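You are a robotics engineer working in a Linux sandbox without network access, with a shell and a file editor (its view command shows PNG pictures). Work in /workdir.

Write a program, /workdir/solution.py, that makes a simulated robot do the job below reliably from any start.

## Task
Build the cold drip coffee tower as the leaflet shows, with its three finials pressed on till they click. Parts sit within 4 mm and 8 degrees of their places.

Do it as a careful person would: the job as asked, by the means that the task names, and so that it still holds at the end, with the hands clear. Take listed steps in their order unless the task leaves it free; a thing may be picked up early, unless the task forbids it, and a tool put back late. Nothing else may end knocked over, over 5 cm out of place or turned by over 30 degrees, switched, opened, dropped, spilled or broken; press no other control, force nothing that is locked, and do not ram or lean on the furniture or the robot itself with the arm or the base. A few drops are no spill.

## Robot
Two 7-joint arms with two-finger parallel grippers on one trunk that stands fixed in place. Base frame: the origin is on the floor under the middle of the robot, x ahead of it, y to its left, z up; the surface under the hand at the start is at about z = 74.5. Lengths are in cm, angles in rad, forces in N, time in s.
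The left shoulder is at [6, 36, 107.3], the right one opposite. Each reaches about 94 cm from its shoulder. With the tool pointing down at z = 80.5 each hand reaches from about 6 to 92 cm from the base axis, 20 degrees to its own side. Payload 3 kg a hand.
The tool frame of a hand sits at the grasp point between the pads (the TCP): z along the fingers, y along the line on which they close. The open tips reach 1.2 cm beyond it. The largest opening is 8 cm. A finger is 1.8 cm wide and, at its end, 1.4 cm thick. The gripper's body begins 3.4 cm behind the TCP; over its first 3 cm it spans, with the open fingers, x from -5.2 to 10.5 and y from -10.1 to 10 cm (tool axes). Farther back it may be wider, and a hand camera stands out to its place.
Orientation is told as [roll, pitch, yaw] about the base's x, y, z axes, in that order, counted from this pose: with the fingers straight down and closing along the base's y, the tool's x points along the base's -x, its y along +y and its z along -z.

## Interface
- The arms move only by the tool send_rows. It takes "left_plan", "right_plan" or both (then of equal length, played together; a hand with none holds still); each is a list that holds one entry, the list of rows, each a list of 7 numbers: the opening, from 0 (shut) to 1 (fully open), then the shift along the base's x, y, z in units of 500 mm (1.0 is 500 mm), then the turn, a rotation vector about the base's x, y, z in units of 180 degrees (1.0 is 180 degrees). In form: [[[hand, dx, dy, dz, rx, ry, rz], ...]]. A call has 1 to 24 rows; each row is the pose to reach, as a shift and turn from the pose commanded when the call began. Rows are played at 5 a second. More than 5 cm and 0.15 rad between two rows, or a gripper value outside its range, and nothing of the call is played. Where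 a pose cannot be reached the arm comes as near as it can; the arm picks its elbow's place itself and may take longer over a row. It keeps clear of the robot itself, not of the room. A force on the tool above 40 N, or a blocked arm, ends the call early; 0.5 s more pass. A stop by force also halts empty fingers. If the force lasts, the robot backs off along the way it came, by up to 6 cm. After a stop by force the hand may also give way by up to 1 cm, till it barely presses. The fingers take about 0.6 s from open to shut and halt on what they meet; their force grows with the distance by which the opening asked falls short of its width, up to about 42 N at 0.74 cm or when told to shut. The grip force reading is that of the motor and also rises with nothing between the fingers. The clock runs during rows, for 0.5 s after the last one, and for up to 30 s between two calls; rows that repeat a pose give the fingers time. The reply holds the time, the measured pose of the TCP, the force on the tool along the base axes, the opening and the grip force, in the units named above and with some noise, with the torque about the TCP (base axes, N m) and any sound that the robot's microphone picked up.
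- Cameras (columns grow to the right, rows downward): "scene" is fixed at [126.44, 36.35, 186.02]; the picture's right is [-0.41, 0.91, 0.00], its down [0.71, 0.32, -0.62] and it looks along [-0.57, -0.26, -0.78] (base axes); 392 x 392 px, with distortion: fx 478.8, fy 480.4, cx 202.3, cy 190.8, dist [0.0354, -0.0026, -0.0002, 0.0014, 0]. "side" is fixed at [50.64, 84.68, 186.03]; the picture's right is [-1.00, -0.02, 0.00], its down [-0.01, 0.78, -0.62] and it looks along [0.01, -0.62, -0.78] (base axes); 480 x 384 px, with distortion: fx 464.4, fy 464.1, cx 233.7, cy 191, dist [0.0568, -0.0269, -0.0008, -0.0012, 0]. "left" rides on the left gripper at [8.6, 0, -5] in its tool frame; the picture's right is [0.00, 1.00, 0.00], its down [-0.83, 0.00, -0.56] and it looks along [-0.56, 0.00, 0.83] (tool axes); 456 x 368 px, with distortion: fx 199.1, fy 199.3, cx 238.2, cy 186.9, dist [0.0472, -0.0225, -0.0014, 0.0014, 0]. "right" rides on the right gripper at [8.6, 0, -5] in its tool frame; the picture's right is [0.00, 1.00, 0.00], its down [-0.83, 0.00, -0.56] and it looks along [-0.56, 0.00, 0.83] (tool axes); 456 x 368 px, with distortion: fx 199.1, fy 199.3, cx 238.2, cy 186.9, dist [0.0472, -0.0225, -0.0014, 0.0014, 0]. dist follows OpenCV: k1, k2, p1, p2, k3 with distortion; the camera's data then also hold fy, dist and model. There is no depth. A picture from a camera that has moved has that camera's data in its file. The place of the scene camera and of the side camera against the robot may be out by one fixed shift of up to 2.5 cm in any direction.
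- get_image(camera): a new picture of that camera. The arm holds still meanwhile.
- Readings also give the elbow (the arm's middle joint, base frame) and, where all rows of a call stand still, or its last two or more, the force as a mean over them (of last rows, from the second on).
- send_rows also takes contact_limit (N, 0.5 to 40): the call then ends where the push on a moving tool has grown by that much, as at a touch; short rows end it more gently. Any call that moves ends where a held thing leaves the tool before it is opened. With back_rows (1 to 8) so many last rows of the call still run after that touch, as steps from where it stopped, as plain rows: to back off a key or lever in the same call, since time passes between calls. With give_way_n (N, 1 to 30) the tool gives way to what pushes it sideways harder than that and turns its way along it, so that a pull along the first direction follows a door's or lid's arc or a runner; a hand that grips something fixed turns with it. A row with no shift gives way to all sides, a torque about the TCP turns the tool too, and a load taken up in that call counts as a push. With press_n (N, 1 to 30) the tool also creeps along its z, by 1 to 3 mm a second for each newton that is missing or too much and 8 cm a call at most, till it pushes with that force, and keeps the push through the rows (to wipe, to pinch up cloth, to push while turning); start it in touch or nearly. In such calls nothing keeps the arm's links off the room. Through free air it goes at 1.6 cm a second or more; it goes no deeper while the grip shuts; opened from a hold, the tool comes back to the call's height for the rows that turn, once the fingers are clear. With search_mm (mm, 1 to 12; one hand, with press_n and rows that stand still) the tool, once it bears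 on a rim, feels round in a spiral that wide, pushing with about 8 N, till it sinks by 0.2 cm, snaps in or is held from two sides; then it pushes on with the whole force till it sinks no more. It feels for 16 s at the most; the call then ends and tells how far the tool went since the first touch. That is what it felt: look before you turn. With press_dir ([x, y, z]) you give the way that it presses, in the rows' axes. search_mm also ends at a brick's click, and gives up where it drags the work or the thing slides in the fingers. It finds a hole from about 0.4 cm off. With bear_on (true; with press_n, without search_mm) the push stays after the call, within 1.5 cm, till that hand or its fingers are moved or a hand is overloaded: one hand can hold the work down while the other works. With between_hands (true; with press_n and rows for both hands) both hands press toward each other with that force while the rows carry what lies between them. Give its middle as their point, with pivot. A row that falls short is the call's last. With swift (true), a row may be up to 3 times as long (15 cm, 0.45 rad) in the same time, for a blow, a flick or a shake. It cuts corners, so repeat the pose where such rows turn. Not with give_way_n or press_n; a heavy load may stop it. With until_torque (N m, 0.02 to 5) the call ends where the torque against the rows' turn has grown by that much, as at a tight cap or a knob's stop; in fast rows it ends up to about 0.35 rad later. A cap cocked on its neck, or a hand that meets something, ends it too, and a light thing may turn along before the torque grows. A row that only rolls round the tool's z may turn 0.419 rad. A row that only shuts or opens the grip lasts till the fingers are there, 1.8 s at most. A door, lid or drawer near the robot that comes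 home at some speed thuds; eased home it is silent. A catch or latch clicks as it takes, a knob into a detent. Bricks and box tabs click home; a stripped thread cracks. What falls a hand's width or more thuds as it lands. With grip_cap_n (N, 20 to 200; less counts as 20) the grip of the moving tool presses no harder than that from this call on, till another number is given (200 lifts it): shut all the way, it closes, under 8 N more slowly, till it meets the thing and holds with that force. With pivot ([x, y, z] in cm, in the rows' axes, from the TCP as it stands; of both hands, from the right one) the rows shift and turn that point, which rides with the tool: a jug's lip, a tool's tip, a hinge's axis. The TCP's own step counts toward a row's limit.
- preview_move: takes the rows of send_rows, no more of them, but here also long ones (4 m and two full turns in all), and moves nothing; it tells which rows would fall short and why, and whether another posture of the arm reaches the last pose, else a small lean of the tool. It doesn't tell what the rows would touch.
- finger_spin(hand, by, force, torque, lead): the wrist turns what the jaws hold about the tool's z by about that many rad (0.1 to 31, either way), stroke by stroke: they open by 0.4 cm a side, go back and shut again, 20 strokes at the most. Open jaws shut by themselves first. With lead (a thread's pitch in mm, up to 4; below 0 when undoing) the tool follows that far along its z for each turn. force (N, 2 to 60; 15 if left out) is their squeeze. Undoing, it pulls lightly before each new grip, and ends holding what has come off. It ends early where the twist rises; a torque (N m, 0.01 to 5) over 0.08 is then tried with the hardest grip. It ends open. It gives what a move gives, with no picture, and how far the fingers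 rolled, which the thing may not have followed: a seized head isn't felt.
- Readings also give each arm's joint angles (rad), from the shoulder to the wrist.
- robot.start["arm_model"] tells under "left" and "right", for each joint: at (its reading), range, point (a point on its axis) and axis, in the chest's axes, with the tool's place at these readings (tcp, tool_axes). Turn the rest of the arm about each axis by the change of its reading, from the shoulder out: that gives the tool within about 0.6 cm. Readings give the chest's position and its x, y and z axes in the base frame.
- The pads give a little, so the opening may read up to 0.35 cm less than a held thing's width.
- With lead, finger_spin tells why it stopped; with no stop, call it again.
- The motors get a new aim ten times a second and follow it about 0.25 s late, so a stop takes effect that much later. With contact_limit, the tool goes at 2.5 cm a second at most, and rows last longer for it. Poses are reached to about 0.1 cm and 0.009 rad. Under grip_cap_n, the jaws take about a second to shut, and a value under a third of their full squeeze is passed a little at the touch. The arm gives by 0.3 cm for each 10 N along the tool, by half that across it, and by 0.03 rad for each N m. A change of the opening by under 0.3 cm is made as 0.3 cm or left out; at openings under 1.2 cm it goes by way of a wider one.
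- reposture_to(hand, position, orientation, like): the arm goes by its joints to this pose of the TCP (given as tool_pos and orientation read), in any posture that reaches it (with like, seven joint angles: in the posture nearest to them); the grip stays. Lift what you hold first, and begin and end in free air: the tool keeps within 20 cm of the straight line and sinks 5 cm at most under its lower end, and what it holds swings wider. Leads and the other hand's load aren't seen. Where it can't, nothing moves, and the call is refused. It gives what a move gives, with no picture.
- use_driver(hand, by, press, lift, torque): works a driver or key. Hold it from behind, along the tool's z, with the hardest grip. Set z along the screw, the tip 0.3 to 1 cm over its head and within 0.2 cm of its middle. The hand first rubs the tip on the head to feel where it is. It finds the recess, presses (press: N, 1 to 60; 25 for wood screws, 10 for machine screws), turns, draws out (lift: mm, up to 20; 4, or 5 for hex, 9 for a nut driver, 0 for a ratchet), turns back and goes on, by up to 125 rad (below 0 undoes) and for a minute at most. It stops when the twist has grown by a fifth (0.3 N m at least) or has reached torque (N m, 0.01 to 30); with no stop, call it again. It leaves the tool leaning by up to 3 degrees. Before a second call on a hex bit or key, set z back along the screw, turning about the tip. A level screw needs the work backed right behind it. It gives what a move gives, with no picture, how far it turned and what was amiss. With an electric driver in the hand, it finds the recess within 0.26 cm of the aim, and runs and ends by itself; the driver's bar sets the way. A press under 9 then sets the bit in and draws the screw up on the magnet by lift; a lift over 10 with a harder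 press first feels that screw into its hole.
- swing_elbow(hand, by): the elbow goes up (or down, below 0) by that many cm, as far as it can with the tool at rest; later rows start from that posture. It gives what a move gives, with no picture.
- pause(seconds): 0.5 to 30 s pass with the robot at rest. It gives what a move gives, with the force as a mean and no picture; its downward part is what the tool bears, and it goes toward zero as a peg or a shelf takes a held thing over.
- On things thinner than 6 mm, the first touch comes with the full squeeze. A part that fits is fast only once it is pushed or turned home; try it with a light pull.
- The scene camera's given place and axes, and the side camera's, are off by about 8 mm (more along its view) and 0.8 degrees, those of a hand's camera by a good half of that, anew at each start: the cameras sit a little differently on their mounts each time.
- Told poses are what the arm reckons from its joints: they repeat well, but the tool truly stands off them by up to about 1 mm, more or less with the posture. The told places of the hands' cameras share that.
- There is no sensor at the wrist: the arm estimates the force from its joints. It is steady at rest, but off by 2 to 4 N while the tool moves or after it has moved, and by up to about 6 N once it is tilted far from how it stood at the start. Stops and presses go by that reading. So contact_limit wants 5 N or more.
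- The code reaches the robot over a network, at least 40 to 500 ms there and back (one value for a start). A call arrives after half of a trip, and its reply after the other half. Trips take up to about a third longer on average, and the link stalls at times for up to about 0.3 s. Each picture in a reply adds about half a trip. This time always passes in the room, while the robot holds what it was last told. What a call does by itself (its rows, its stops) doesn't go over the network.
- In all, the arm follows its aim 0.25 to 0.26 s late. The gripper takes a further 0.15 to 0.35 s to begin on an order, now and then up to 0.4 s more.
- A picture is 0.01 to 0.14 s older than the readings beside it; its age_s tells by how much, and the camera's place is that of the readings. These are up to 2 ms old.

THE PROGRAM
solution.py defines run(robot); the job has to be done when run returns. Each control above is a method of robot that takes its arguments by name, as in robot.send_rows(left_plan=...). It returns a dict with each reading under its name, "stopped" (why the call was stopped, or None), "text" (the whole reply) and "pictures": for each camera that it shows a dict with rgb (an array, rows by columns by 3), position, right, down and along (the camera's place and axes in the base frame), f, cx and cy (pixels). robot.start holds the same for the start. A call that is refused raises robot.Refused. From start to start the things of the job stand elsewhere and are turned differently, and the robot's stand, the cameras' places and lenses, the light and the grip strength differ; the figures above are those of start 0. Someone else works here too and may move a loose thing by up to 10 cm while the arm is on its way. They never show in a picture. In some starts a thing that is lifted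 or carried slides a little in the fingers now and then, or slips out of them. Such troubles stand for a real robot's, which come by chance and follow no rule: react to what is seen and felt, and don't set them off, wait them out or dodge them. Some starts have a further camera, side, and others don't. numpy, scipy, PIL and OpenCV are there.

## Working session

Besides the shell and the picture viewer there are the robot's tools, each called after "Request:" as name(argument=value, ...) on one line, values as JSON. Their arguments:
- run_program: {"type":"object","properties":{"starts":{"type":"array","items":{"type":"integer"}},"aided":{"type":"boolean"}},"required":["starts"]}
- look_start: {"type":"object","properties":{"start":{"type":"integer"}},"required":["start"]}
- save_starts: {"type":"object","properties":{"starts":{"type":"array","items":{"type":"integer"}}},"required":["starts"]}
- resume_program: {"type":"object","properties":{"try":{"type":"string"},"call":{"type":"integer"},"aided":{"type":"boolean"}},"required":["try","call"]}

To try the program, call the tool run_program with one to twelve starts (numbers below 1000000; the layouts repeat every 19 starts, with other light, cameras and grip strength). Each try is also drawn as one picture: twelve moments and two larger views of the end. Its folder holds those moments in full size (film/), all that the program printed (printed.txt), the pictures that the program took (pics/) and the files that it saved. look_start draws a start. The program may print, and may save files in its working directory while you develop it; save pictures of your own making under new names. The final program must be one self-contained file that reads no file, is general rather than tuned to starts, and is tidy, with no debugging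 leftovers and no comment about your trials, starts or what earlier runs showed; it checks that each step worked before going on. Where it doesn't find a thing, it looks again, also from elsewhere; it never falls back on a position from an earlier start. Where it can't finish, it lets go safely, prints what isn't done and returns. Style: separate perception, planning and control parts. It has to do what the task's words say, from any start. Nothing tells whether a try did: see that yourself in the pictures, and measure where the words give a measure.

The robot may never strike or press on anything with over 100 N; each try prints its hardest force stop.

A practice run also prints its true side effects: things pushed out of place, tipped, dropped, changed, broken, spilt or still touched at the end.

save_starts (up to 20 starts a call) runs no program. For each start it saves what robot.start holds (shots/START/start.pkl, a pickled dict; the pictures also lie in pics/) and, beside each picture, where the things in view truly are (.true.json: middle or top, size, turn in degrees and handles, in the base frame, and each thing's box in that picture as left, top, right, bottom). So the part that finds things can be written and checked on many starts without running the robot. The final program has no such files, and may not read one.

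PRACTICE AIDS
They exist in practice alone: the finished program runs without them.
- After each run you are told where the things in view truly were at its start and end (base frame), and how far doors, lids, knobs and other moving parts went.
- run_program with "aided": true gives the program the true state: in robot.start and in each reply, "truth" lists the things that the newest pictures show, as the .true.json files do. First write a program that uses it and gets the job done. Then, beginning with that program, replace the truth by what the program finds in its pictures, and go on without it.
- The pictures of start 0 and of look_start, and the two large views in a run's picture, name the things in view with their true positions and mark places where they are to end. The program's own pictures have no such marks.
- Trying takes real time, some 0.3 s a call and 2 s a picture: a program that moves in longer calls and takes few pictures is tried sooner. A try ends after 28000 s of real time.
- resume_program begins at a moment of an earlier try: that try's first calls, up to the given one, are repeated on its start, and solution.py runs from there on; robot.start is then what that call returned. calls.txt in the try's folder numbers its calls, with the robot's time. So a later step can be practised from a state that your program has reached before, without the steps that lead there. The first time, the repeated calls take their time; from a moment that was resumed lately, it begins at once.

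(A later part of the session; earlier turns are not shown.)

View /workdir/v/a.png

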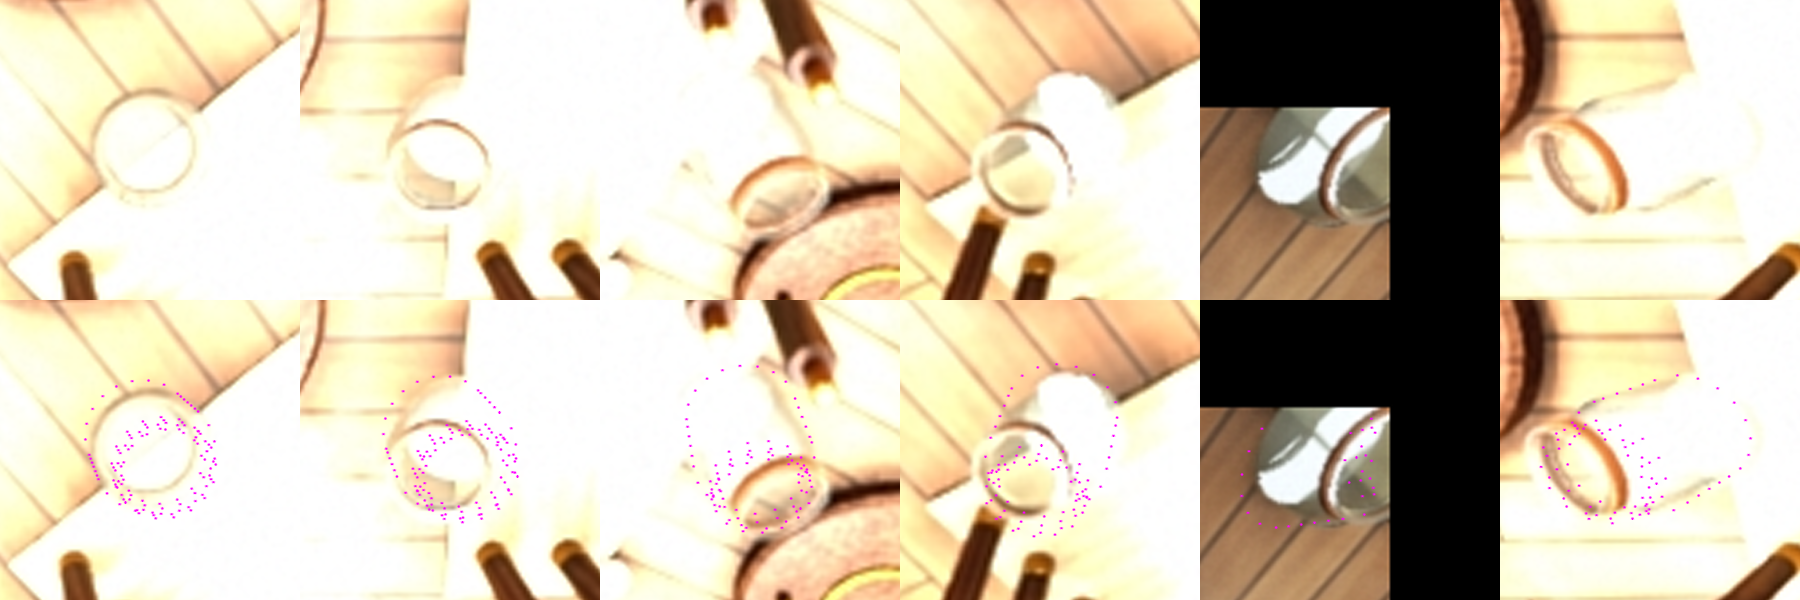

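```bash
cd /workdir && cat t83.py; cat src/e_col.py; cat src/c_cam.py; python t83.py 046_start153 0 24 1 6 320
```

```text
import glob,os,cv2,sys,numpy as np
d='runs/'+sys.argv[1]
F=sorted([f for f in glob.glob(d+'/pics/*.png') if not os.path.basename(f).startswith('000')],key=lambda f:int(os.path.basename(f).split('_')[0]))
a,b,step,cols,w=map(int,sys.argv[2:7]); rows=[]
for k in range(a,min(b,len(F)),step):
    im=cv2.resize(cv2.imread(F[k]),(w,w*368//456),interpolation=cv2.INTER_AREA); cv2.putText(im,f'{k}',(3,16),0,0.55,(0,255,255),2); rows.append(im)
while len(rows)%cols: rows.append(rows[0]*0)
cv2.imwrite('v/seq.png',np.vstack([np.hstack(rows[i:i+cols]) for i in range(0,len(rows),cols)]))
# ---- Colours -------------------------------------------------------------------------

# Each material is a few bell curves over brightness, red against green and green against
# blue (all logarithmic): material, weight, three means, three spreads, three correlations.
TONES = np.array([
    (TABLE, 0.10, 4.46, 0.368, 0.355, 0.212, 0.071, 0.075, -0.69, -0.61, 0.91),
    (TABLE, 0.31, 4.67, 0.363, 0.392, 0.134, 0.042, 0.064, -0.57, -0.27, 0.75),
    (TABLE, 0.68, 4.80, 0.329, 0.344, 0.099, 0.040, 0.049, -0.49, -0.28, 0.80),
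    (TABLE, 2.91, 5.00, 0.291, 0.353, 0.096, 0.044, 0.057, -0.83, -0.53, 0.80),
    (MAT, 0.14, 4.87, 0.216, 0.342, 0.190, 0.055, 0.056, -0.75, -0.73, 0.76),
    (MAT, 1.86, 5.16, 0.149, 0.307, 0.093, 0.025, 0.031, -0.85, -0.81, 0.80),
    (BOARD, 0.16, 4.33, 0.501, 0.428, 0.163, 0.044, 0.060, -0.43, -0.16, 0.74),
    (BOARD, 0.35, 4.51, 0.438, 0.353, 0.131, 0.059, 0.065, -0.52, -0.41, 0.91),
    (BOARD, 0.49, 4.81, 0.308, 0.232, 0.159, 0.070, 0.053, -0.87, -0.76, 0.93),
    (DARK, 0.70, 3.32, 0.712, 0.661, 0.186, 0.072, 0.132, -0.70, 0.48, -0.30),
    (DARK, 0.30, 3.98, 0.507, 0.615, 0.360, 0.115, 0.264, -0.90, -0.60, 0.65),
    (LIGHT, 0.49, 4.28, 0.478, 0.722, 0.207, 0.039, 0.084, -0.80, -0.84, 0.80),
    (LIGHT, 0.21, 4.74, 0.365, 0.551, 0.235, 0.084, 0.110, -0.95, -0.91, 0.94),
    (BRASS, 0.15, 3.88, 0.573, 1.366, 0.182, 0.080, 0.146, -0.81, 0.01, -0.08),
    (BRASS, 0.15, 4.26, 0.436, 0.863, 0.320, 0.095, 0.261, -0.87, -0.58, 0.47),
    (BRASS, 0.27, 4.65, 0.316, 0.813, 0.268, 0.085, 0.224, -0.92, -0.67, 0.74),
    (BRASS, 0.13, 5.24, 0.111, 0.459, 0.171, 0.067, 0.236, -0.88, -0.81, 0.76),
    (GLASS, 0.08, 4.84, 0.154, 0.399, 0.259, 0.062, 0.126, -0.72, 0.60, -0.37),
    (GLASS, 0.50, 4.89, 0.089, 0.239, 0.100, 0.032, 0.038, -0.23, 0.15, 0.66),
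    (GLASS, 0.43, 5.04, 0.061, 0.181, 0.155, 0.025, 0.059, -0.70, -0.88, 0.78),
    (WHITE, 0.17, 5.24, 0.095, 0.184, 0.180, 0.041, 0.072, -0.88, -0.84, 0.91),
    (WHITE, 0.83, 5.46, 0.040, 0.101, 0.057, 0.024, 0.030, -0.24, -0.13, 0.33),
])
TONE_COVARIANCES = np.array([np.outer(spreads, spreads) * [[1, a, b], [a, 1, c], [b, c, 1]]
                             for spreads, (a, b, c) in zip(TONES[:, 5:8], TONES[:, 8:])])
CAST_SPREAD = np.diag([0.12, 0.03, 0.04]) ** 2  # how exposure and white balance vary between pictures


def tone_shares(tones, slack):
    """How far each bell curve, widened by the slack, accounts for each pixel's tone."""
    covariances = TONE_COVARIANCES + slack
    precisions = np.linalg.inv(covariances)
    means = TONES[:, 2:5] - TONES[:, 2:5].mean(0)
    tones = (tones - TONES[:, 2:5].mean(0)).astype(np.float32)
    pulls = np.einsum("kij,kj->ki", precisions, means)
    levels = np.log(TONES[:, 1]) - 0.5 * np.linalg.slogdet(covariances)[1] - 0.5 * (pulls * means).sum(1)
    terms = np.c_[(tones[:, :, None] * tones[:, None]).reshape(-1, 9), tones]
    exponents = terms @ np.c_[-0.5 * precisions.reshape(-1, 9), pulls].T.astype(np.float32) + levels.astype(np.float32)
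    densities = np.exp(np.maximum(exponents, -30))
    return densities / (densities.sum(1, keepdims=True) + 0.3), precisions


def colour_image(view, table_z):
    """For each pixel, the likelihood (0 to 255) of each material."""
    if view.colours is None:
        red, green, blue = np.moveaxis(np.log(cv2.GaussianBlur(view.rgb.astype(np.float32), (0, 0), 0.6) + 10), -1, 0)
        tones = np.dstack([(red + green + blue) / 3, red - green, green - blue])
        pixels = lattice(np.arange(4, view.size[0], 6), np.arange(4, view.size[1], 6)).reshape(-1, 2)
        rays = view.rays(pixels)
        hits = view.eye + rays * (table_z - view.eye[2]) / np.minimum(rays[:, 2:], -0.01)
        chosen = view.shows(pixels) & (hits[:, 0] > 22) & (hits[:, 0] < 105) & (np.abs(hits[:, 1]) < 65)
        few, cast = tones[pixels[chosen, 1], pixels[chosen, 0]], np.zeros(3)
        trusted = np.isin(TONES[:, 0], (TABLE, MAT, BOARD))
        for slack in (1, 0.5, 0.25, 0.1, 0.05, 0, 0, 0):
            shares, precisions = tone_shares(few - cast, slack * CAST_SPREAD)
            shares = shares * np.where(trusted, 0.02, 0.002)
            deviations = shares.T @ few - shares.sum(0)[:, None] * TONES[:, 2:5]
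            cast = np.linalg.solve(np.einsum("k,kij->ij", shares.sum(0), precisions) + np.linalg.inv(CAST_SPREAD),
                                   np.einsum("kij,kj->i", precisions, deviations))
        shares, _ = tone_shares(tones.reshape(-1, 3) - cast, 0.02 * CAST_SPREAD)
        materials = shares @ (255 * (TONES[:, :1] == np.arange(SHADE))).astype(np.float32)
        view.colours = materials.astype(np.uint8).reshape(*tones.shape[:2], SHADE)
    return view.colours


class Evidence:
    """The colours in some views, less those that the known things and the floor account for.
    Keen evidence keeps all but their own colours, to show what lies on them."""

    def __init__(self, views, bench, known=(), keen=False):
        self.views, self.images = views, {}
        for view in views:
            colours = colour_image(view, bench.height)
            old = np.zeros(colours.shape, bool)
            for thing in [*known, *load_of(view)]:
                for points, materials in thing.patches(keen):
                    old[..., materials] |= self.silhouette(view, points)[..., None]
            if known:
                table = np.linspace(bench.outline, np.roll(bench.outline, -1, 0), 12).reshape(-1, 2)
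                floor = ~self.silhouette(view, np.c_[table, np.full(len(table), bench.height)], -2)
                old[..., [BOARD, DARK, LIGHT, GLASS, WHITE]] |= floor[..., None]
            self.images[view] = np.dstack([colours * ~old, 255 - (colours * old).sum(2, dtype=np.uint8)])

    @staticmethod
    def silhouette(view, points, grow=2):
        """The pixels within the convex hull of some points."""
        local = to_local(view.pose, points)
        local[:, 2] = np.maximum(local[:, 2], 0.05)
        hull = cv2.convexHull((local[:, :2] / local[:, 2:]).astype(np.float32))[:, 0]
        frame = np.float32([[-1.4, -1.2], [1.4, -1.2], [1.4, 1.2], [-1.4, 1.2]])
        hull = cv2.intersectConvexConvex(hull, frame)[1] if len(hull) > 2 else None
        mask = np.zeros(view.rgb.shape[:2], np.uint8)
        if hull is not None:
            rim = np.concatenate([np.linspace(a, b, 6) for a, b in zip(hull[:, 0], np.roll(hull[:, 0], -1, 0))])
            pixels = view.project(to_world(view.pose, np.c_[rim, np.ones(len(rim))])).round().astype(np.int32)
            cv2.fillPoly(mask, [pixels], 1)
            cv2.polylines(mask, [pixels], True, int(grow > 0), 2 * abs(grow))
        return mask > 0

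    def at(self, points):
        """The likelihood (0 to 1) of each material at points in space, as a mean over the views.
        A view counts less where it shows a known thing, which may hide the point."""
        points = points.astype(np.float32)
        total = np.zeros(points.shape[:-1] + (SHADE + 1,), np.float32)
        for view, image in self.images.items():
            pixels = view.project(points)
            shows = view.shows(pixels)
            nearness = np.minimum(30 / np.linalg.norm(points[shows] - view.eye.astype(np.float32), axis=-1), 1.3) ** 2
            values = sample(image, pixels[shows]).astype(np.float32)
            values[:, SHADE] += 0.35 * (255 - values[:, SHADE])
            total[shows] += values * nearness[:, None]
        return total[..., :SHADE] / (total[..., SHADE:] + 60)


# ======================================================================================
# Perception
# ======================================================================================

# ---- Cameras -------------------------------------------------------------------------

CAMERA_IN_TOOL = make_pose([8.6, 0, -5], np.array([[0, 1, 0], [-0.8272, 0, -0.562], [-0.562, 0, 0.8272]]).T)
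PAD_SPOTS = np.array([[0.2, -4.41, 0.11], [0.2, 4.41, 0.11]])  # middles of the open black pads
# Two blocks that cover a finger: the z of their ends, and at each end how far they reach outwards from the pad.
FINGER_BLOCKS = [((1.35, -0.7), ((-0.15, 1.55), (-0.15, 1.85))), ((-0.7, -5.0), ((-0.1, 1.85), (-0.3, 3.6)))]


def sample(image, pixels, interpolation=cv2.INTER_LINEAR):
    """The image's values at an array of pixels of any shape."""
    flat = pixels.reshape(-1, 2).astype(np.float32)
    padded = np.concatenate([flat, np.zeros((-len(flat) % 512 + 512, 2), np.float32)])
    values = cv2.remap(image, padded.reshape(-1, 512, 2), None, interpolation, borderMode=cv2.BORDER_REPLICATE)
    return values.reshape(len(padded), -1)[:len(flat)].reshape(pixels.shape[:-1] + image.shape[2:])


class View:
    """A picture from a hand camera, with the poses of the camera and the tool."""

    def __init__(self, picture, mount=np.eye(4), gap=8.0, load=None):
        self.rgb = picture["rgb"]
        self.size = np.array(self.rgb.shape[1::-1])
        self.focal = np.array([picture["f"], picture.get("fy", picture["f"])], float)
        self.centre = np.array([picture["cx"], picture["cy"]], float)
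        self.dist = np.array(picture.get("dist", np.zeros(5)), float)
        left, _, right = np.linalg.svd(np.array([picture["right"], picture["down"], picture["along"]], float).T)
        self.told = make_pose(picture["position"], left @ right)
        self.tool = self.told @ inverse(CAMERA_IN_TOOL)
        self.gap, self.load = gap, load  # the hand's opening, and the part in it with its pose in the tool
        self.edges = self.colours = self.clear = None
        self.set_mount(mount)

    def set_mount(self, mount):
        self.pose = self.told @ mount
        self.eye, self.clear = self.pose[:3, 3], None

    def project(self, points):
        local = (points - self.eye.astype(points.dtype)) @ self.pose[:3, :3].astype(points.dtype)
        depth = np.maximum(local[..., 2], 1e-3)
        x, y = np.clip(local[..., 0] / depth, -9, 9), np.clip(local[..., 1] / depth, -9, 9)
        k1, k2, p1, p2, k3 = self.dist.tolist()
        r2 = np.minimum(x * x + y * y, 2.6)
        gain = 1 + r2 * (k1 + r2 * (k2 + r2 * k3))
        u = x * gain + 2 * p1 * x * y + p2 * (r2 + 2 * x * x)
        v = y * gain + p1 * (r2 + 2 * y * y) + 2 * p2 * x * y
        return (np.stack([u, v], -1) * self.focal + self.centre).astype(points.dtype)

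    def rays(self, pixels):
        matrix = np.array([[self.focal[0], 0, self.centre[0]], [0, self.focal[1], self.centre[1]], [0, 0, 1]])
        flat = cv2.undistortPoints(np.asarray(pixels, float).reshape(-1, 1, 2), matrix, self.dist)[:, 0]
        return unit(np.c_[flat, np.ones(len(flat))] @ self.pose[:3, :3].T)

    def shows(self, pixels):
        """Which pixels lie within the picture and beside the hand."""
        if self.clear is None:
            clear = np.zeros(self.rgb.shape[:2], np.uint8)
            clear[4:-4, 4:-4] = 1
            for side, (depths, widths) in itertools.product((-1, 1), FINGER_BLOCKS):
                corners = [(x, side * (self.gap / 2 + y), z)
                           for x in (-1.05, 1.05) for z, ys in zip(depths, widths) for y in ys]
                hull = cv2.convexHull(self.project(to_world(self.tool, np.array(corners))).round().astype(np.int32))
                cv2.fillConvexPoly(clear, hull, 0)
            clear[-20:] = 0
            self.clear = clear
        return sample(self.clear, pixels, cv2.INTER_NEAREST) > 0


def find_pads(views):
    """Where the two black finger pads lie in the pictures of an open hand."""
    top = int(views[0].project(to_world(views[0].tool, PAD_SPOTS))[0, 1]) - 66
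    brightness = np.median([view.rgb[top:top + 115] for view in views], 0).max(2)
    spots = []
    for guess in views[0].project(to_world(views[0].tool, PAD_SPOTS)):
        first = int(guess[0]) - 70
        window = brightness[:, first:first + 140]
        dark, light = np.percentile(window, [3, 50])
        share = np.clip(((dark + light) / 2 - window) / (0.3 * (light - dark)) + 0.5, 0, 1)
        labels, _ = ndimage.label(share > 0.5)
        largest = labels == 1 + np.argmax(np.bincount(labels.ravel())[1:])
        row, column = ndimage.center_of_mass(share * ndimage.binary_dilation(largest))
        spots.append([first + column, top + row])
    return np.array(spots)


def table_texture(view, grid, blur):
    """The table's pattern as this view shows it on a grid, and how far to trust each cell."""
    pixels = view.project(grid)
    grey = sample(np.log(view.rgb.mean(2, dtype=np.float32) + 12), pixels, cv2.INTER_CUBIC)
    band = cv2.GaussianBlur(grey, (0, 0), blur) - cv2.GaussianBlur(grey, (0, 0), 2.5 * blur)
    band /= np.sqrt(cv2.blur(band * band, (int(12 * blur) | 1,) * 2) + 1e-4)
    steep = -unit(grid - view.eye)[..., 2] > 0.55
    return band, (view.shows(pixels) & steep).astype(np.float32)


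def table_equations(views, middle, height, step, blur):
    """Normal equations for the mount (6) and the table's height that make the views agree."""
    span = np.arange(-40, 40, step)
    grid = lattice(middle[0] + span, middle[1] + span, [height])[:, :, 0].astype(np.float32)
    bands, seen = map(np.array, zip(*[table_texture(view, grid, blur) for view in views]))
    window = (int(12 * blur) | 1,) * 2
    trust = seen.copy()
    for _ in range(2):
        total = (bands * trust).sum(0)
        for i, band in enumerate(bands):
            others = total - band * trust[i]
            match = cv2.blur(band * others, window) / np.sqrt(cv2.blur(others * others, window) + 0.05)
            trust[i] = seen[i] * np.clip((match - 0.45) / 0.35, 0.001, 1)
    weight = trust.sum(0) + 1e-6
    mosaic = (bands * trust).sum(0) / weight
    slope = np.stack(np.gradient(mosaic, step), -1)
    cells = (weight > 1.5) & (np.linalg.norm(slope, axis=-1) > 0.4 / (blur * step))
    slope, trust = slope[cells], trust[:, cells]
    error = bands[:, cells] - mosaic[cells]
    trust = trust / (1 + (error / 0.7) ** 2)
    rows = []
    for view in views:
        ray = grid[cells] - view.eye
        pull = np.c_[slope, -(slope * ray[:, :2]).sum(1) / ray[:, 2]]
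        rows.append(np.c_[-pull @ view.pose[:3, :3], -np.cross(ray, pull) @ view.pose[:3, :3], pull[:, 2]])
    rows = np.array(rows)
    rows -= (rows * trust[..., None]).sum(0) / (trust.sum(0) + 1e-6)[:, None]
    rows, error, trust = rows.reshape(-1, 7), error.ravel(), trust.ravel() * 0.05 / blur ** 2
    return (rows * trust[:, None]).T @ rows, (rows * trust[:, None]).T @ error


def pad_equations(view, pads):
    """Normal equations for the mount that put the finger pads where the pictures show them."""
    spots = to_world(view.tool, PAD_SPOTS)
    now = view.project(spots)
    rows = np.zeros((4, 7))
    for k, nudge in enumerate(np.eye(6) * 1e-4):
        moved = view.pose @ inverse(make_pose(nudge[:3], turn(nudge[3:]))) @ inverse(view.pose)
        rows[:, k] = (view.project(to_world(moved, spots)) - now).ravel() / 1e-4
    return 4 * rows.T @ rows, 4 * rows.T @ (now - pads).ravel()


def calibrate(views, table_z):
    """How a hand camera truly sits on its mount, and the table's height; corrects the views."""
    pads, mount = find_pads(views), np.eye(4)
    middle = np.mean([view.eye for view in views], 0)
    damping = np.diag([1, 1, 1, 3e3, 3e3, 3e3, 1.0])
    for step, blur in [(None, None)] + [(0.4, 1.6)] * 3 + [(0.3, 1.2)] * 3 + [(0.2, 1.0)] * 3:
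        matrix, vector = pad_equations(views[0], pads)
        if step:
            more = table_equations(views, middle, table_z, step, blur)
            matrix, vector = matrix + more[0], vector + more[1]
        change = -np.linalg.solve(matrix + damping * (1 if step else [1, 1, 1, 1e4, 1e4, 1e4, 1]), vector)
        mount, table_z = mount @ make_pose(change[:3], turn(change[3:6])), table_z + change[6]
        for view in views:
            view.set_mount(mount)
    return mount, table_z
```

View /workdir/v/seq.png

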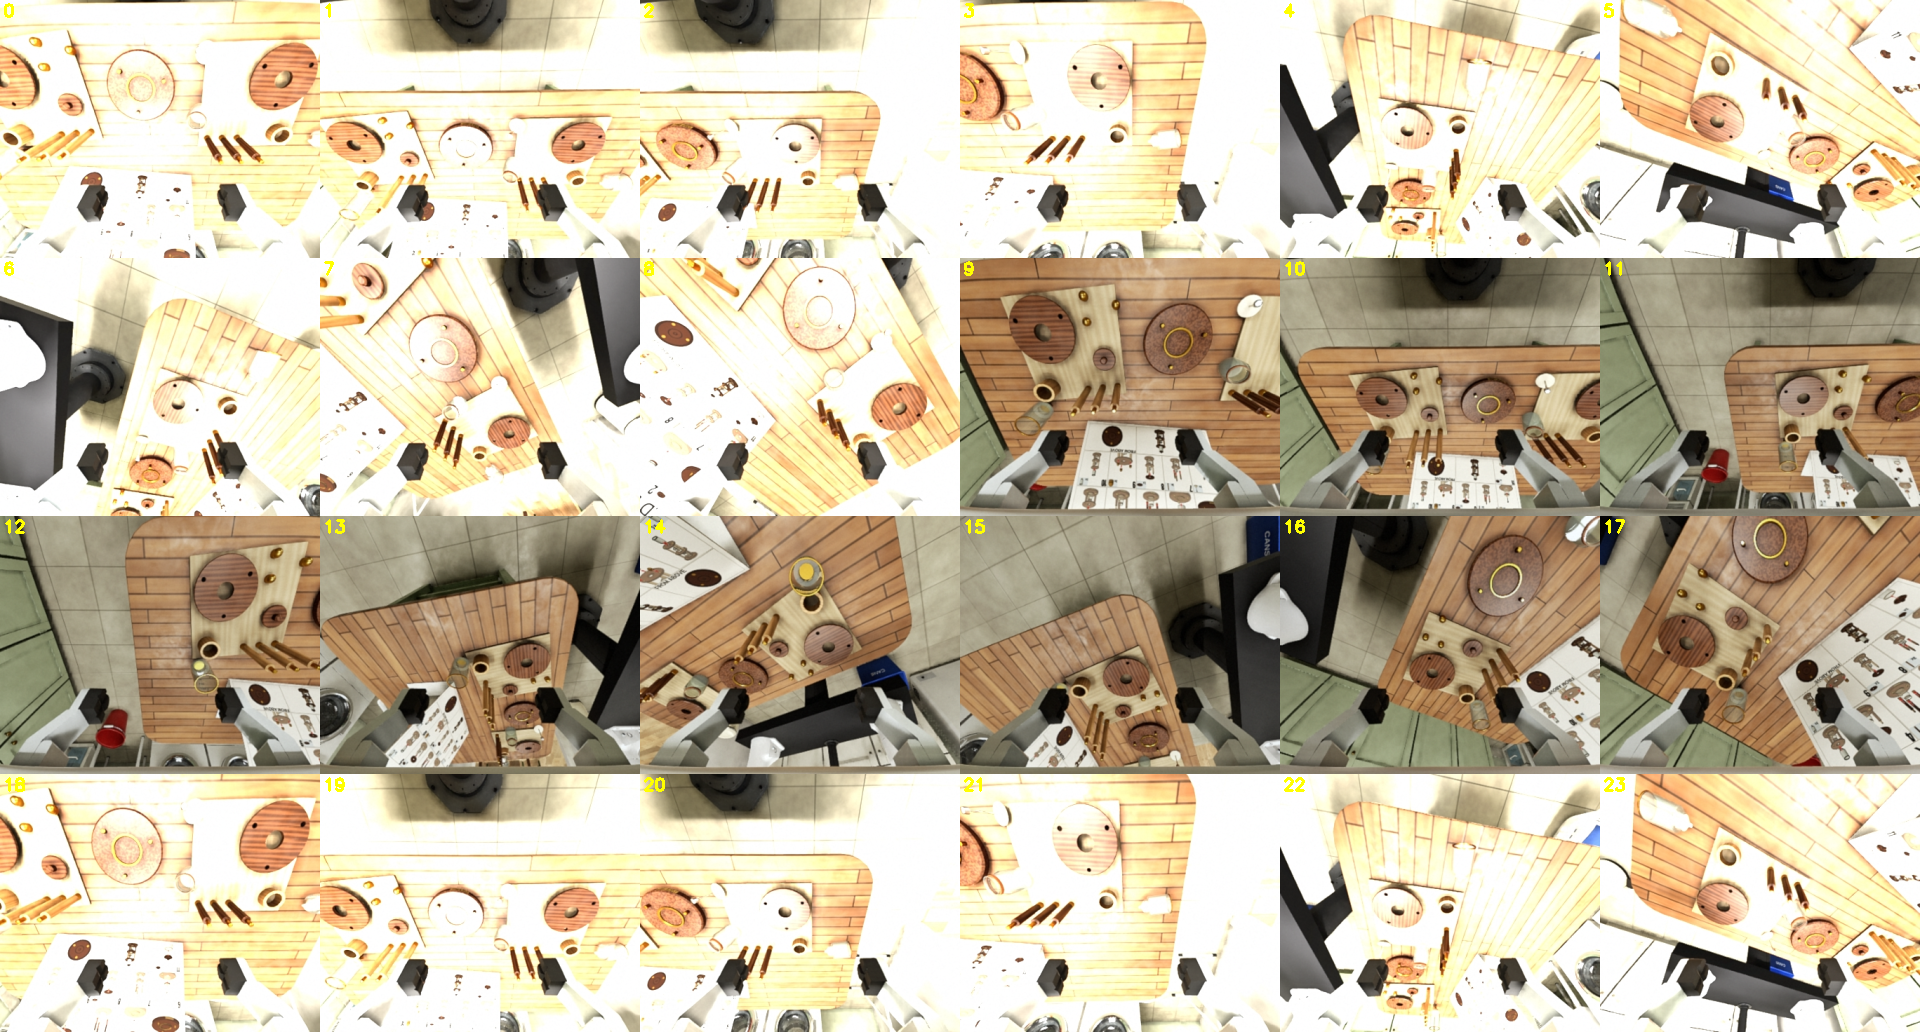

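```bash
cd /workdir && ls runs/046_start153/pics | head -8; ls runs/046_start153; cat runs/046_start153/pics/001_left.json 2>/dev/null | head -c 900; ls shots | wc -l; ls shots | sort -n | tr '\n' ' '; cat > u7.py <<'E'
import glob,os,cv2,numpy as np,re
rows={}
for d in sorted(glob.glob('runs/0*_start*')):
    k=int(d.split('start')[1])
    F=sorted([f for f in glob.glob(d+'/pics/*.png')],key=lambda f:int(os.path.basename(f).split('_')[0]))
    if len(F)<22 or d[5:8]<'020': continue
    r=[]
    for side in('left','right'):
        f0=[f for f in F if os.path.basename(f)=='000_'+side+'.png']; G=[f for f in F if side in os.path.basename(f) and not os.path.basename(f).startswith('000')]
        if not G: r+= [0,0,0,0]; continue
        a=cv2.imread(G[0]); b=cv2.imread(f0[0]) if f0 else a*0
        r+=[np.median(a[:200].mean(2)),(a[:200].max(2)>250).mean(),np.median(b.mean(2)),b.mean()]
    rows[k]=r
A=np.array([[k]+r for k,r in rows.items()]); np.set_printoptions(precision=2,suppress=True,linewidth=170)
print(len(A))
for c in(1,5):
    o=A[np.argsort(A[:,c])]; print(o[:6]); print(o[-10:]); print(np.percentile(A[:,c],[5,25,50,75,95]))
E
python u7.py
```

```text
000_left.json
000_left.png
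000_right.json
000_right.png
000_scene.json
000_scene.png
000_side.json
000_side.png
calls.txt
film
film.png
pics
printed.txt
solution.py
19
0 1 2 3 4 5 6 7 8 9 10 11 12 13 14 15 16 17 18 92
[[ 86.    94.     0.     0.     0.   145.67   0.     0.     0.  ]
 [ 70.   102.     0.   112.   112.15 146.     0.04 147.67 142.22]
 [109.   107.33   0.   111.   116.15 122.     0.   143.   142.  ]
 [156.   108.33   0.   131.   131.24 136.     0.01 145.   137.11]
 [ 83.   109.     0.   115.   121.76 115.67   0.   136.   132.6 ]
 [106.   110.     0.   107.33 109.42 121.67   0.   125.67 121.77]]
[[147.   148.     0.02 139.67 143.14 120.     0.   134.33 135.49]
 [158.   148.     0.01 131.   131.56 132.33   0.   136.67 131.18]
 [157.   149.     0.1  150.33 153.43  99.33   0.   110.   108.31]
 [159.   151.     0.02 152.67 157.94 116.33   0.   137.   137.76]
 [ 98.   151.67   0.02 156.   155.28 136.33   0.01 130.33 122.73]
 [120.   155.     0.12 139.33 139.7  142.33   0.01 152.67 146.36]
 [135.   157.33   0.26 144.33 148.18 124.67   0.   130.33 123.57]
 [ 65.   157.33   0.09 132.67 134.97 109.33   0.   128.33 125.75]
 [ 87.   159.33   0.11 123.67 125.49 147.     0.04 156.67 150.2 ]
 [153.   247.33   0.83 242.67 221.41 130.67   0.01 134.33 131.15]]
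[109.55 122.08 128.83 139.75 153.17]
[[157.   149.     0.1  150.33 153.43  99.33   0.   110.   108.31]
 [122.   128.67   0.   139.33 143.69 106.     0.   121.   115.51]
 [ 75.   129.33   0.01 113.33 117.68 107.33   0.   132.33 135.35]
 [ 65.   157.33   0.09 132.67 134.97 109.33   0.   128.33 125.75]
 [ 66.   130.     0.   138.33 138.05 113.     0.   130.33 125.57]
 [132.   111.     0.   109.67 115.39 114.67   0.   115.33 113.82]]
[[ 79.   136.33   0.01 128.67 126.27 145.     0.02 161.67 151.96]
 [150.   133.33   0.01 132.67 133.1  145.33   0.06 160.   149.79]
 [ 86.    94.     0.     0.     0.   145.67   0.     0.     0.  ]
 [ 70.   102.     0.   112.   112.15 146.     0.04 147.67 142.22]
 [ 87.   159.33   0.11 123.67 125.49 147.     0.04 156.67 150.2 ]
 [ 76.   134.     0.   125.33 126.07 147.33   0.07 143.33 137.71]
 [ 80.   133.67   0.01 132.33 133.85 148.33   0.16 158.33 149.71]
 [138.   126.     0.   122.   126.48 152.67   0.14 171.33 163.05]
 [ 73.   119.67   0.   135.   134.93 160.33   0.14 176.   168.38]
 [115.   139.67   0.01 145.67 149.01 160.67   0.25 166.   158.23]]
[113.92 120.92 126.67 134.42 147.15]
```

Request:
save_starts(starts=[1000,1001,1002,1003,1004,1005,1006,1007,1008,1009,1010,1011,1012,1013,1014,1015,1016,1017,1018,1019])

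```text
shots/1000: start.pkl, pics/000_scene.true.json, pics/000_right.true.json, pics/000_left.true.json, pics/000_side.true.json
shots/1001: start.pkl, pics/000_scene.true.json, pics/000_right.true.json, pics/000_left.true.json, pics/000_side.true.json
shots/1002: start.pkl, pics/000_scene.true.json, pics/000_right.true.json, pics/000_left.true.json, pics/000_side.true.json
shots/1003: start.pkl, pics/000_scene.true.json, pics/000_right.true.json, pics/000_left.true.json, pics/000_side.true.json
shots/1004: start.pkl, pics/000_scene.true.json, pics/000_right.true.json, pics/000_left.true.json, pics/000_side.true.json
shots/1005: start.pkl, pics/000_scene.true.json, pics/000_right.true.json, pics/000_left.true.json, pics/000_side.true.json
shots/1006: start.pkl, pics/000_scene.true.json, pics/000_right.true.json, pics/000_left.true.json, pics/000_side.true.json
shots/1007: start.pkl, pics/000_scene.true.json, pics/000_right.true.json, pics/000_left.true.json, pics/000_side.true.json
shots/1008: start.pkl, pics/000_scene.true.json, pics/000_right.true.json, pics/000_left.true.json, pics/000_side.true.json
shots/1009: start.pkl, pics/000_scene.true.json, pics/000_right.true.json, pics/000_left.true.json, pics/000_side.true.json
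shots/1010: start.pkl, pics/000_scene.true.json, pics/000_right.true.json, pics/000_left.true.json, pics/000_side.true.json
shots/1011: start.pkl, pics/000_scene.true.json, pics/000_right.true.json, pics/000_left.true.json, pics/000_side.true.json
shots/1012: start.pkl, pics/000_scene.true.json, pics/000_right.true.json, pics/000_left.true.json, pics/000_side.true.json
shots/1013: start.pkl, pics/000_scene.true.json, pics/000_right.true.json, pics/000_left.true.json, pics/000_side.true.json
shots/1014: start.pkl, pics/000_scene.true.json, pics/000_right.true.json, pics/000_left.true.json, pics/000_side.true.json
shots/1015: start.pkl, pics/000_scene.true.json, pics/000_right.true.json, pics/000_left.true.json, pics/000_side.true.json
shots/1016: start.pkl, pics/000_scene.true.json, pics/000_right.true.json, pics/000_left.true.json, pics/000_side.true.json
shots/1017: start.pkl, pics/000_scene.true.json, pics/000_right.true.json, pics/000_left.true.json, pics/000_side.true.json
shots/1018: start.pkl, pics/000_scene.true.json, pics/000_right.true.json, pics/000_left.true.json, pics/000_side.true.json
shots/1019: start.pkl, pics/000_scene.true.json, pics/000_right.true.json, pics/000_left.true.json, pics/000_side.true.json
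```

```bash
cd /workdir; python t82.py 046 148 149 150 151 152 154 155 156 157 158 159; cat t82.py
```

```text
import glob,os,cv2,sys,numpy as np
rows=[]
for s in sys.argv[2:]:
    d=f'runs/{sys.argv[1]}_start{s}'
    F=sorted(glob.glob(d+'/pics/*.png'),key=lambda f:int(os.path.basename(f).split('_')[0]))
    for k in (-17,-16,-15,-12):
        im=cv2.resize(cv2.imread(F[k]),(304,245)); cv2.putText(im,s,(5,238),0,0.7,(0,255,255),2); rows.append(im)
cv2.imwrite('v/ends.png',np.vstack([np.hstack(rows[i:i+4]) for i in range(0,len(rows),4)]))
```

Request:
save_starts(starts=[1020,1021,1022,1023,1024,1025,1026,1027,1028,1029,1030,1031,1032,1033,1034,1035,1036,1037,1038,1039])

```text
shots/1020: start.pkl, pics/000_scene.true.json, pics/000_right.true.json, pics/000_left.true.json, pics/000_side.true.json
shots/1021: start.pkl, pics/000_scene.true.json, pics/000_right.true.json, pics/000_left.true.json, pics/000_side.true.json
shots/1022: start.pkl, pics/000_scene.true.json, pics/000_right.true.json, pics/000_left.true.json, pics/000_side.true.json
shots/1023: start.pkl, pics/000_scene.true.json, pics/000_right.true.json, pics/000_left.true.json, pics/000_side.true.json
shots/1024: start.pkl, pics/000_scene.true.json, pics/000_right.true.json, pics/000_left.true.json, pics/000_side.true.json
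shots/1025: start.pkl, pics/000_scene.true.json, pics/000_right.true.json, pics/000_left.true.json, pics/000_side.true.json
shots/1026: start.pkl, pics/000_scene.true.json, pics/000_right.true.json, pics/000_left.true.json, pics/000_side.true.json
shots/1027: start.pkl, pics/000_scene.true.json, pics/000_right.true.json, pics/000_left.true.json, pics/000_side.true.json
shots/1028: start.pkl, pics/000_scene.true.json, pics/000_right.true.json, pics/000_left.true.json, pics/000_side.true.json
shots/1029: start.pkl, pics/000_scene.true.json, pics/000_right.true.json, pics/000_left.true.json, pics/000_side.true.json
shots/1030: start.pkl, pics/000_scene.true.json, pics/000_right.true.json, pics/000_left.true.json, pics/000_side.true.json
shots/1031: start.pkl, pics/000_scene.true.json, pics/000_right.true.json, pics/000_left.true.json, pics/000_side.true.json
shots/1032: start.pkl, pics/000_scene.true.json, pics/000_right.true.json, pics/000_left.true.json, pics/000_side.true.json
shots/1033: start.pkl, pics/000_scene.true.json, pics/000_right.true.json, pics/000_left.true.json, pics/000_side.true.json
shots/1034: start.pkl, pics/000_scene.true.json, pics/000_right.true.json, pics/000_left.true.json, pics/000_side.true.json
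shots/1035: start.pkl, pics/000_scene.true.json, pics/000_right.true.json, pics/000_left.true.json, pics/000_side.true.json
shots/1036: start.pkl, pics/000_scene.true.json, pics/000_right.true.json, pics/000_left.true.json, pics/000_side.true.json
shots/1037: start.pkl, pics/000_scene.true.json, pics/000_right.true.json, pics/000_left.true.json, pics/000_side.true.json
shots/1038: start.pkl, pics/000_scene.true.json, pics/000_right.true.json, pics/000_left.true.json, pics/000_side.true.json
shots/1039: start.pkl, pics/000_scene.true.json, pics/000_right.true.json, pics/000_left.true.json, pics/000_side.true.json
```

Request:
save_starts(starts=[1040,1041,1042,1043,1044,1045,1046,1047,1048,1049,1050,1051,1052,1053,1054,1055,1056,1057,1058,1059])

```text
shots/1040: start.pkl, pics/000_scene.true.json, pics/000_right.true.json, pics/000_left.true.json, pics/000_side.true.json
shots/1041: start.pkl, pics/000_scene.true.json, pics/000_right.true.json, pics/000_left.true.json, pics/000_side.true.json
shots/1042: start.pkl, pics/000_scene.true.json, pics/000_right.true.json, pics/000_left.true.json, pics/000_side.true.json
shots/1043: start.pkl, pics/000_scene.true.json, pics/000_right.true.json, pics/000_left.true.json, pics/000_side.true.json
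shots/1044: start.pkl, pics/000_scene.true.json, pics/000_right.true.json, pics/000_left.true.json, pics/000_side.true.json
shots/1045: start.pkl, pics/000_scene.true.json, pics/000_right.true.json, pics/000_left.true.json, pics/000_side.true.json
shots/1046: start.pkl, pics/000_scene.true.json, pics/000_right.true.json, pics/000_left.true.json, pics/000_side.true.json
shots/1047: start.pkl, pics/000_scene.true.json, pics/000_right.true.json, pics/000_left.true.json, pics/000_side.true.json
shots/1048: start.pkl, pics/000_scene.true.json, pics/000_right.true.json, pics/000_left.true.json, pics/000_side.true.json
shots/1049: start.pkl, pics/000_scene.true.json, pics/000_right.true.json, pics/000_left.true.json, pics/000_side.true.json
shots/1050: start.pkl, pics/000_scene.true.json, pics/000_right.true.json, pics/000_left.true.json, pics/000_side.true.json
shots/1051: start.pkl, pics/000_scene.true.json, pics/000_right.true.json, pics/000_left.true.json, pics/000_side.true.json
shots/1052: start.pkl, pics/000_scene.true.json, pics/000_right.true.json, pics/000_left.true.json, pics/000_side.true.json
shots/1053: start.pkl, pics/000_scene.true.json, pics/000_right.true.json, pics/000_left.true.json, pics/000_side.true.json
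shots/1054: start.pkl, pics/000_scene.true.json, pics/000_right.true.json, pics/000_left.true.json, pics/000_side.true.json
shots/1055: start.pkl, pics/000_scene.true.json, pics/000_right.true.json, pics/000_left.true.json, pics/000_side.true.json
shots/1056: start.pkl, pics/000_scene.true.json, pics/000_right.true.json, pics/000_left.true.json, pics/000_side.true.json
shots/1057: start.pkl, pics/000_scene.true.json, pics/000_right.true.json, pics/000_left.true.json, pics/000_side.true.json
shots/1058: start.pkl, pics/000_scene.true.json, pics/000_right.true.json, pics/000_left.true.json, pics/000_side.true.json
shots/1059: start.pkl, pics/000_scene.true.json, pics/000_right.true.json, pics/000_left.true.json, pics/000_side.true.json
```

Request:
save_starts(starts=[1060,1061,1062,1063,1064,1065,1066,1067,1068,1069,1070,1071,1072,1073,1074,1075,1076,1077,1078,1079])

```text
shots/1060: start.pkl, pics/000_scene.true.json, pics/000_right.true.json, pics/000_left.true.json, pics/000_side.true.json
shots/1061: start.pkl, pics/000_scene.true.json, pics/000_right.true.json, pics/000_left.true.json, pics/000_side.true.json
shots/1062: start.pkl, pics/000_scene.true.json, pics/000_right.true.json, pics/000_left.true.json, pics/000_side.true.json
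shots/1063: start.pkl, pics/000_scene.true.json, pics/000_right.true.json, pics/000_left.true.json, pics/000_side.true.json
shots/1064: start.pkl, pics/000_scene.true.json, pics/000_right.true.json, pics/000_left.true.json, pics/000_side.true.json
shots/1065: start.pkl, pics/000_scene.true.json, pics/000_right.true.json, pics/000_left.true.json, pics/000_side.true.json
shots/1066: start.pkl, pics/000_scene.true.json, pics/000_right.true.json, pics/000_left.true.json, pics/000_side.true.json
shots/1067: start.pkl, pics/000_scene.true.json, pics/000_right.true.json, pics/000_left.true.json, pics/000_side.true.json
shots/1068: start.pkl, pics/000_scene.true.json, pics/000_right.true.json, pics/000_left.true.json, pics/000_side.true.json
shots/1069: start.pkl, pics/000_scene.true.json, pics/000_right.true.json, pics/000_left.true.json, pics/000_side.true.json
shots/1070: start.pkl, pics/000_scene.true.json, pics/000_right.true.json, pics/000_left.true.json, pics/000_side.true.json
shots/1071: start.pkl, pics/000_scene.true.json, pics/000_right.true.json, pics/000_left.true.json, pics/000_side.true.json
shots/1072: start.pkl, pics/000_scene.true.json, pics/000_right.true.json, pics/000_left.true.json, pics/000_side.true.json
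shots/1073: start.pkl, pics/000_scene.true.json, pics/000_right.true.json, pics/000_left.true.json, pics/000_side.true.json
shots/1074: start.pkl, pics/000_scene.true.json, pics/000_right.true.json, pics/000_left.true.json, pics/000_side.true.json
shots/1075: start.pkl, pics/000_scene.true.json, pics/000_right.true.json, pics/000_left.true.json, pics/000_side.true.json
shots/1076: start.pkl, pics/000_scene.true.json, pics/000_right.true.json, pics/000_left.true.json, pics/000_side.true.json
shots/1077: start.pkl, pics/000_scene.true.json, pics/000_right.true.json, pics/000_left.true.json, pics/000_side.true.json
shots/1078: start.pkl, pics/000_scene.true.json, pics/000_right.true.json, pics/000_left.true.json, pics/000_side.true.json
shots/1079: start.pkl, pics/000_scene.true.json, pics/000_right.true.json, pics/000_left.true.json, pics/000_side.true.json
```

Request:
save_starts(starts=[1080,1081,1082,1083,1084,1085,1086,1087,1088,1089,1090,1091,1092,1093,1094,1095,1096,1097,1098,1099])

```text
shots/1080: start.pkl, pics/000_scene.true.json, pics/000_right.true.json, pics/000_left.true.json, pics/000_side.true.json
shots/1081: start.pkl, pics/000_scene.true.json, pics/000_right.true.json, pics/000_left.true.json, pics/000_side.true.json
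shots/1082: start.pkl, pics/000_scene.true.json, pics/000_right.true.json, pics/000_left.true.json, pics/000_side.true.json
shots/1083: start.pkl, pics/000_scene.true.json, pics/000_right.true.json, pics/000_left.true.json, pics/000_side.true.json
shots/1084: start.pkl, pics/000_scene.true.json, pics/000_right.true.json, pics/000_left.true.json, pics/000_side.true.json
shots/1085: start.pkl, pics/000_scene.true.json, pics/000_right.true.json, pics/000_left.true.json, pics/000_side.true.json
shots/1086: start.pkl, pics/000_scene.true.json, pics/000_right.true.json, pics/000_left.true.json, pics/000_side.true.json
shots/1087: start.pkl, pics/000_scene.true.json, pics/000_right.true.json, pics/000_left.true.json, pics/000_side.true.json
shots/1088: start.pkl, pics/000_scene.true.json, pics/000_right.true.json, pics/000_left.true.json, pics/000_side.true.json
shots/1089: start.pkl, pics/000_scene.true.json, pics/000_right.true.json, pics/000_left.true.json, pics/000_side.true.json
shots/1090: start.pkl, pics/000_scene.true.json, pics/000_right.true.json, pics/000_left.true.json, pics/000_side.true.json
shots/1091: start.pkl, pics/000_scene.true.json, pics/000_right.true.json, pics/000_left.true.json, pics/000_side.true.json
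shots/1092: start.pkl, pics/000_scene.true.json, pics/000_right.true.json, pics/000_left.true.json, pics/000_side.true.json
shots/1093: start.pkl, pics/000_scene.true.json, pics/000_right.true.json, pics/000_left.true.json, pics/000_side.true.json
shots/1094: start.pkl, pics/000_scene.true.json, pics/000_right.true.json, pics/000_left.true.json, pics/000_side.true.json
shots/1095: start.pkl, pics/000_scene.true.json, pics/000_right.true.json, pics/000_left.true.json, pics/000_side.true.json
shots/1096: start.pkl, pics/000_scene.true.json, pics/000_right.true.json, pics/000_left.true.json, pics/000_side.true.json
shots/1097: start.pkl, pics/000_scene.true.json, pics/000_right.true.json, pics/000_left.true.json, pics/000_side.true.json
shots/1098: start.pkl, pics/000_scene.true.json, pics/000_right.true.json, pics/000_left.true.json, pics/000_side.true.json
shots/1099: start.pkl, pics/000_scene.true.json, pics/000_right.true.json, pics/000_left.true.json, pics/000_side.true.json
```

Request:
save_starts(starts=[1100,1101,1102,1103,1104,1105,1106,1107,1108,1109,1110,1111,1112,1113,1114,1115,1116,1117,1118,1119])

```text
shots/1100: start.pkl, pics/000_scene.true.json, pics/000_right.true.json, pics/000_left.true.json, pics/000_side.true.json
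shots/1101: start.pkl, pics/000_scene.true.json, pics/000_right.true.json, pics/000_left.true.json, pics/000_side.true.json
shots/1102: start.pkl, pics/000_scene.true.json, pics/000_right.true.json, pics/000_left.true.json, pics/000_side.true.json
shots/1103: start.pkl, pics/000_scene.true.json, pics/000_right.true.json, pics/000_left.true.json, pics/000_side.true.json
shots/1104: start.pkl, pics/000_scene.true.json, pics/000_right.true.json, pics/000_left.true.json, pics/000_side.true.json
shots/1105: start.pkl, pics/000_scene.true.json, pics/000_right.true.json, pics/000_left.true.json, pics/000_side.true.json
shots/1106: start.pkl, pics/000_scene.true.json, pics/000_right.true.json, pics/000_left.true.json, pics/000_side.true.json
shots/1107: start.pkl, pics/000_scene.true.json, pics/000_right.true.json, pics/000_left.true.json, pics/000_side.true.json
shots/1108: start.pkl, pics/000_scene.true.json, pics/000_right.true.json, pics/000_left.true.json, pics/000_side.true.json
shots/1109: start.pkl, pics/000_scene.true.json, pics/000_right.true.json, pics/000_left.true.json, pics/000_side.true.json
shots/1110: start.pkl, pics/000_scene.true.json, pics/000_right.true.json, pics/000_left.true.json, pics/000_side.true.json
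shots/1111: start.pkl, pics/000_scene.true.json, pics/000_right.true.json, pics/000_left.true.json, pics/000_side.true.json
shots/1112: start.pkl, pics/000_scene.true.json, pics/000_right.true.json, pics/000_left.true.json, pics/000_side.true.json
shots/1113: start.pkl, pics/000_scene.true.json, pics/000_right.true.json, pics/000_left.true.json, pics/000_side.true.json
shots/1114: start.pkl, pics/000_scene.true.json, pics/000_right.true.json, pics/000_left.true.json, pics/000_side.true.json
shots/1115: start.pkl, pics/000_scene.true.json, pics/000_right.true.json, pics/000_left.true.json, pics/000_side.true.json
shots/1116: start.pkl, pics/000_scene.true.json, pics/000_right.true.json, pics/000_left.true.json, pics/000_side.true.json
shots/1117: start.pkl, pics/000_scene.true.json, pics/000_right.true.json, pics/000_left.true.json, pics/000_side.true.json
shots/1118: start.pkl, pics/000_scene.true.json, pics/000_right.true.json, pics/000_left.true.json, pics/000_side.true.json
shots/1119: start.pkl, pics/000_scene.true.json, pics/000_right.true.json, pics/000_left.true.json, pics/000_side.true.json
```

Request:
save_starts(starts=[1120,1121,1122,1123,1124,1125,1126,1127,1128,1129,1130,1131,1132,1133,1134,1135,1136,1137,1138,1139])

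```text
shots/1120: start.pkl, pics/000_scene.true.json, pics/000_right.true.json, pics/000_left.true.json, pics/000_side.true.json
shots/1121: start.pkl, pics/000_scene.true.json, pics/000_right.true.json, pics/000_left.true.json, pics/000_side.true.json
shots/1122: start.pkl, pics/000_scene.true.json, pics/000_right.true.json, pics/000_left.true.json, pics/000_side.true.json
shots/1123: start.pkl, pics/000_scene.true.json, pics/000_right.true.json, pics/000_left.true.json, pics/000_side.true.json
shots/1124: start.pkl, pics/000_scene.true.json, pics/000_right.true.json, pics/000_left.true.json, pics/000_side.true.json
shots/1125: start.pkl, pics/000_scene.true.json, pics/000_right.true.json, pics/000_left.true.json, pics/000_side.true.json
shots/1126: start.pkl, pics/000_scene.true.json, pics/000_right.true.json, pics/000_left.true.json, pics/000_side.true.json
shots/1127: start.pkl, pics/000_scene.true.json, pics/000_right.true.json, pics/000_left.true.json, pics/000_side.true.json
shots/1128: start.pkl, pics/000_scene.true.json, pics/000_right.true.json, pics/000_left.true.json, pics/000_side.true.json
shots/1129: start.pkl, pics/000_scene.true.json, pics/000_right.true.json, pics/000_left.true.json, pics/000_side.true.json
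shots/1130: start.pkl, pics/000_scene.true.json, pics/000_right.true.json, pics/000_left.true.json, pics/000_side.true.json
shots/1131: start.pkl, pics/000_scene.true.json, pics/000_right.true.json, pics/000_left.true.json, pics/000_side.true.json
shots/1132: start.pkl, pics/000_scene.true.json, pics/000_right.true.json, pics/000_left.true.json, pics/000_side.true.json
shots/1133: start.pkl, pics/000_scene.true.json, pics/000_right.true.json, pics/000_left.true.json, pics/000_side.true.json
shots/1134: start.pkl, pics/000_scene.true.json, pics/000_right.true.json, pics/000_left.true.json, pics/000_side.true.json
shots/1135: start.pkl, pics/000_scene.true.json, pics/000_right.true.json, pics/000_left.true.json, pics/000_side.true.json
shots/1136: start.pkl, pics/000_scene.true.json, pics/000_right.true.json, pics/000_left.true.json, pics/000_side.true.json
shots/1137: start.pkl, pics/000_scene.true.json, pics/000_right.true.json, pics/000_left.true.json, pics/000_side.true.json
shots/1138: start.pkl, pics/000_scene.true.json, pics/000_right.true.json, pics/000_left.true.json, pics/000_side.true.json
shots/1139: start.pkl, pics/000_scene.true.json, pics/000_right.true.json, pics/000_left.true.json, pics/000_side.true.json
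```

```bash
cd /workdir && cat > u8.py <<'E'
import glob,os,cv2,numpy as np
A=[]
for d in sorted(glob.glob('shots/1???')):
    r=[int(d[6:])]
    for side in('left','right','scene'):
        b=cv2.imread(d+f'/pics/000_{side}.png'); r+=[np.median(b.mean(2)),(b.max(2)>250).mean()]
    A.append(r)
A=np.array(A); np.set_printoptions(precision=2,suppress=True,linewidth=170); print(len(A))
for c in(1,3,5):
    o=A[np.argsort(A[:,c])]; print(o[:2]); print(o[-4:]); print()
E
python u8.py
```

```text
140
[[1088.    108.33    0.    155.67    0.05  136.67    0.  ]
 [1033.    112.33    0.    123.      0.    125.33    0.02]]
[[1004.    156.33    0.13  127.33    0.    151.33    0.07]
 [1116.    158.      0.2   108.67    0.    141.      0.04]
 [1021.    161.33    0.11  144.33    0.06  116.33    0.01]
 [1063.    167.      0.23  157.67    0.05  137.33    0.02]]

[[1002.    116.33    0.     90.67    0.    125.33    0.03]
 [1081.    116.      0.     93.67    0.    125.67    0.  ]]
[[1020.    142.      0.06  160.67    0.07  149.67    0.09]
 [1065.    135.33    0.06  162.      0.08  130.33    0.  ]
 [1036.    146.33    0.09  170.67    0.11  128.67    0.  ]
 [1043.    135.67    0.04  172.33    0.06  134.33    0.  ]]

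[[1129.    131.67    0.    147.      0.08   93.33    0.  ]
 [1117.    131.33    0.05  120.33    0.    100.33    0.  ]]
[[1126.    127.33    0.01  148.33    0.07  157.33    0.11]
 [1124.    142.33    0.01  135.33    0.02  158.      0.07]
 [1102.    133.      0.05  122.67    0.    161.67    0.16]
 [1132.    140.67    0.02  146.33    0.1   170.      0.13]]
```

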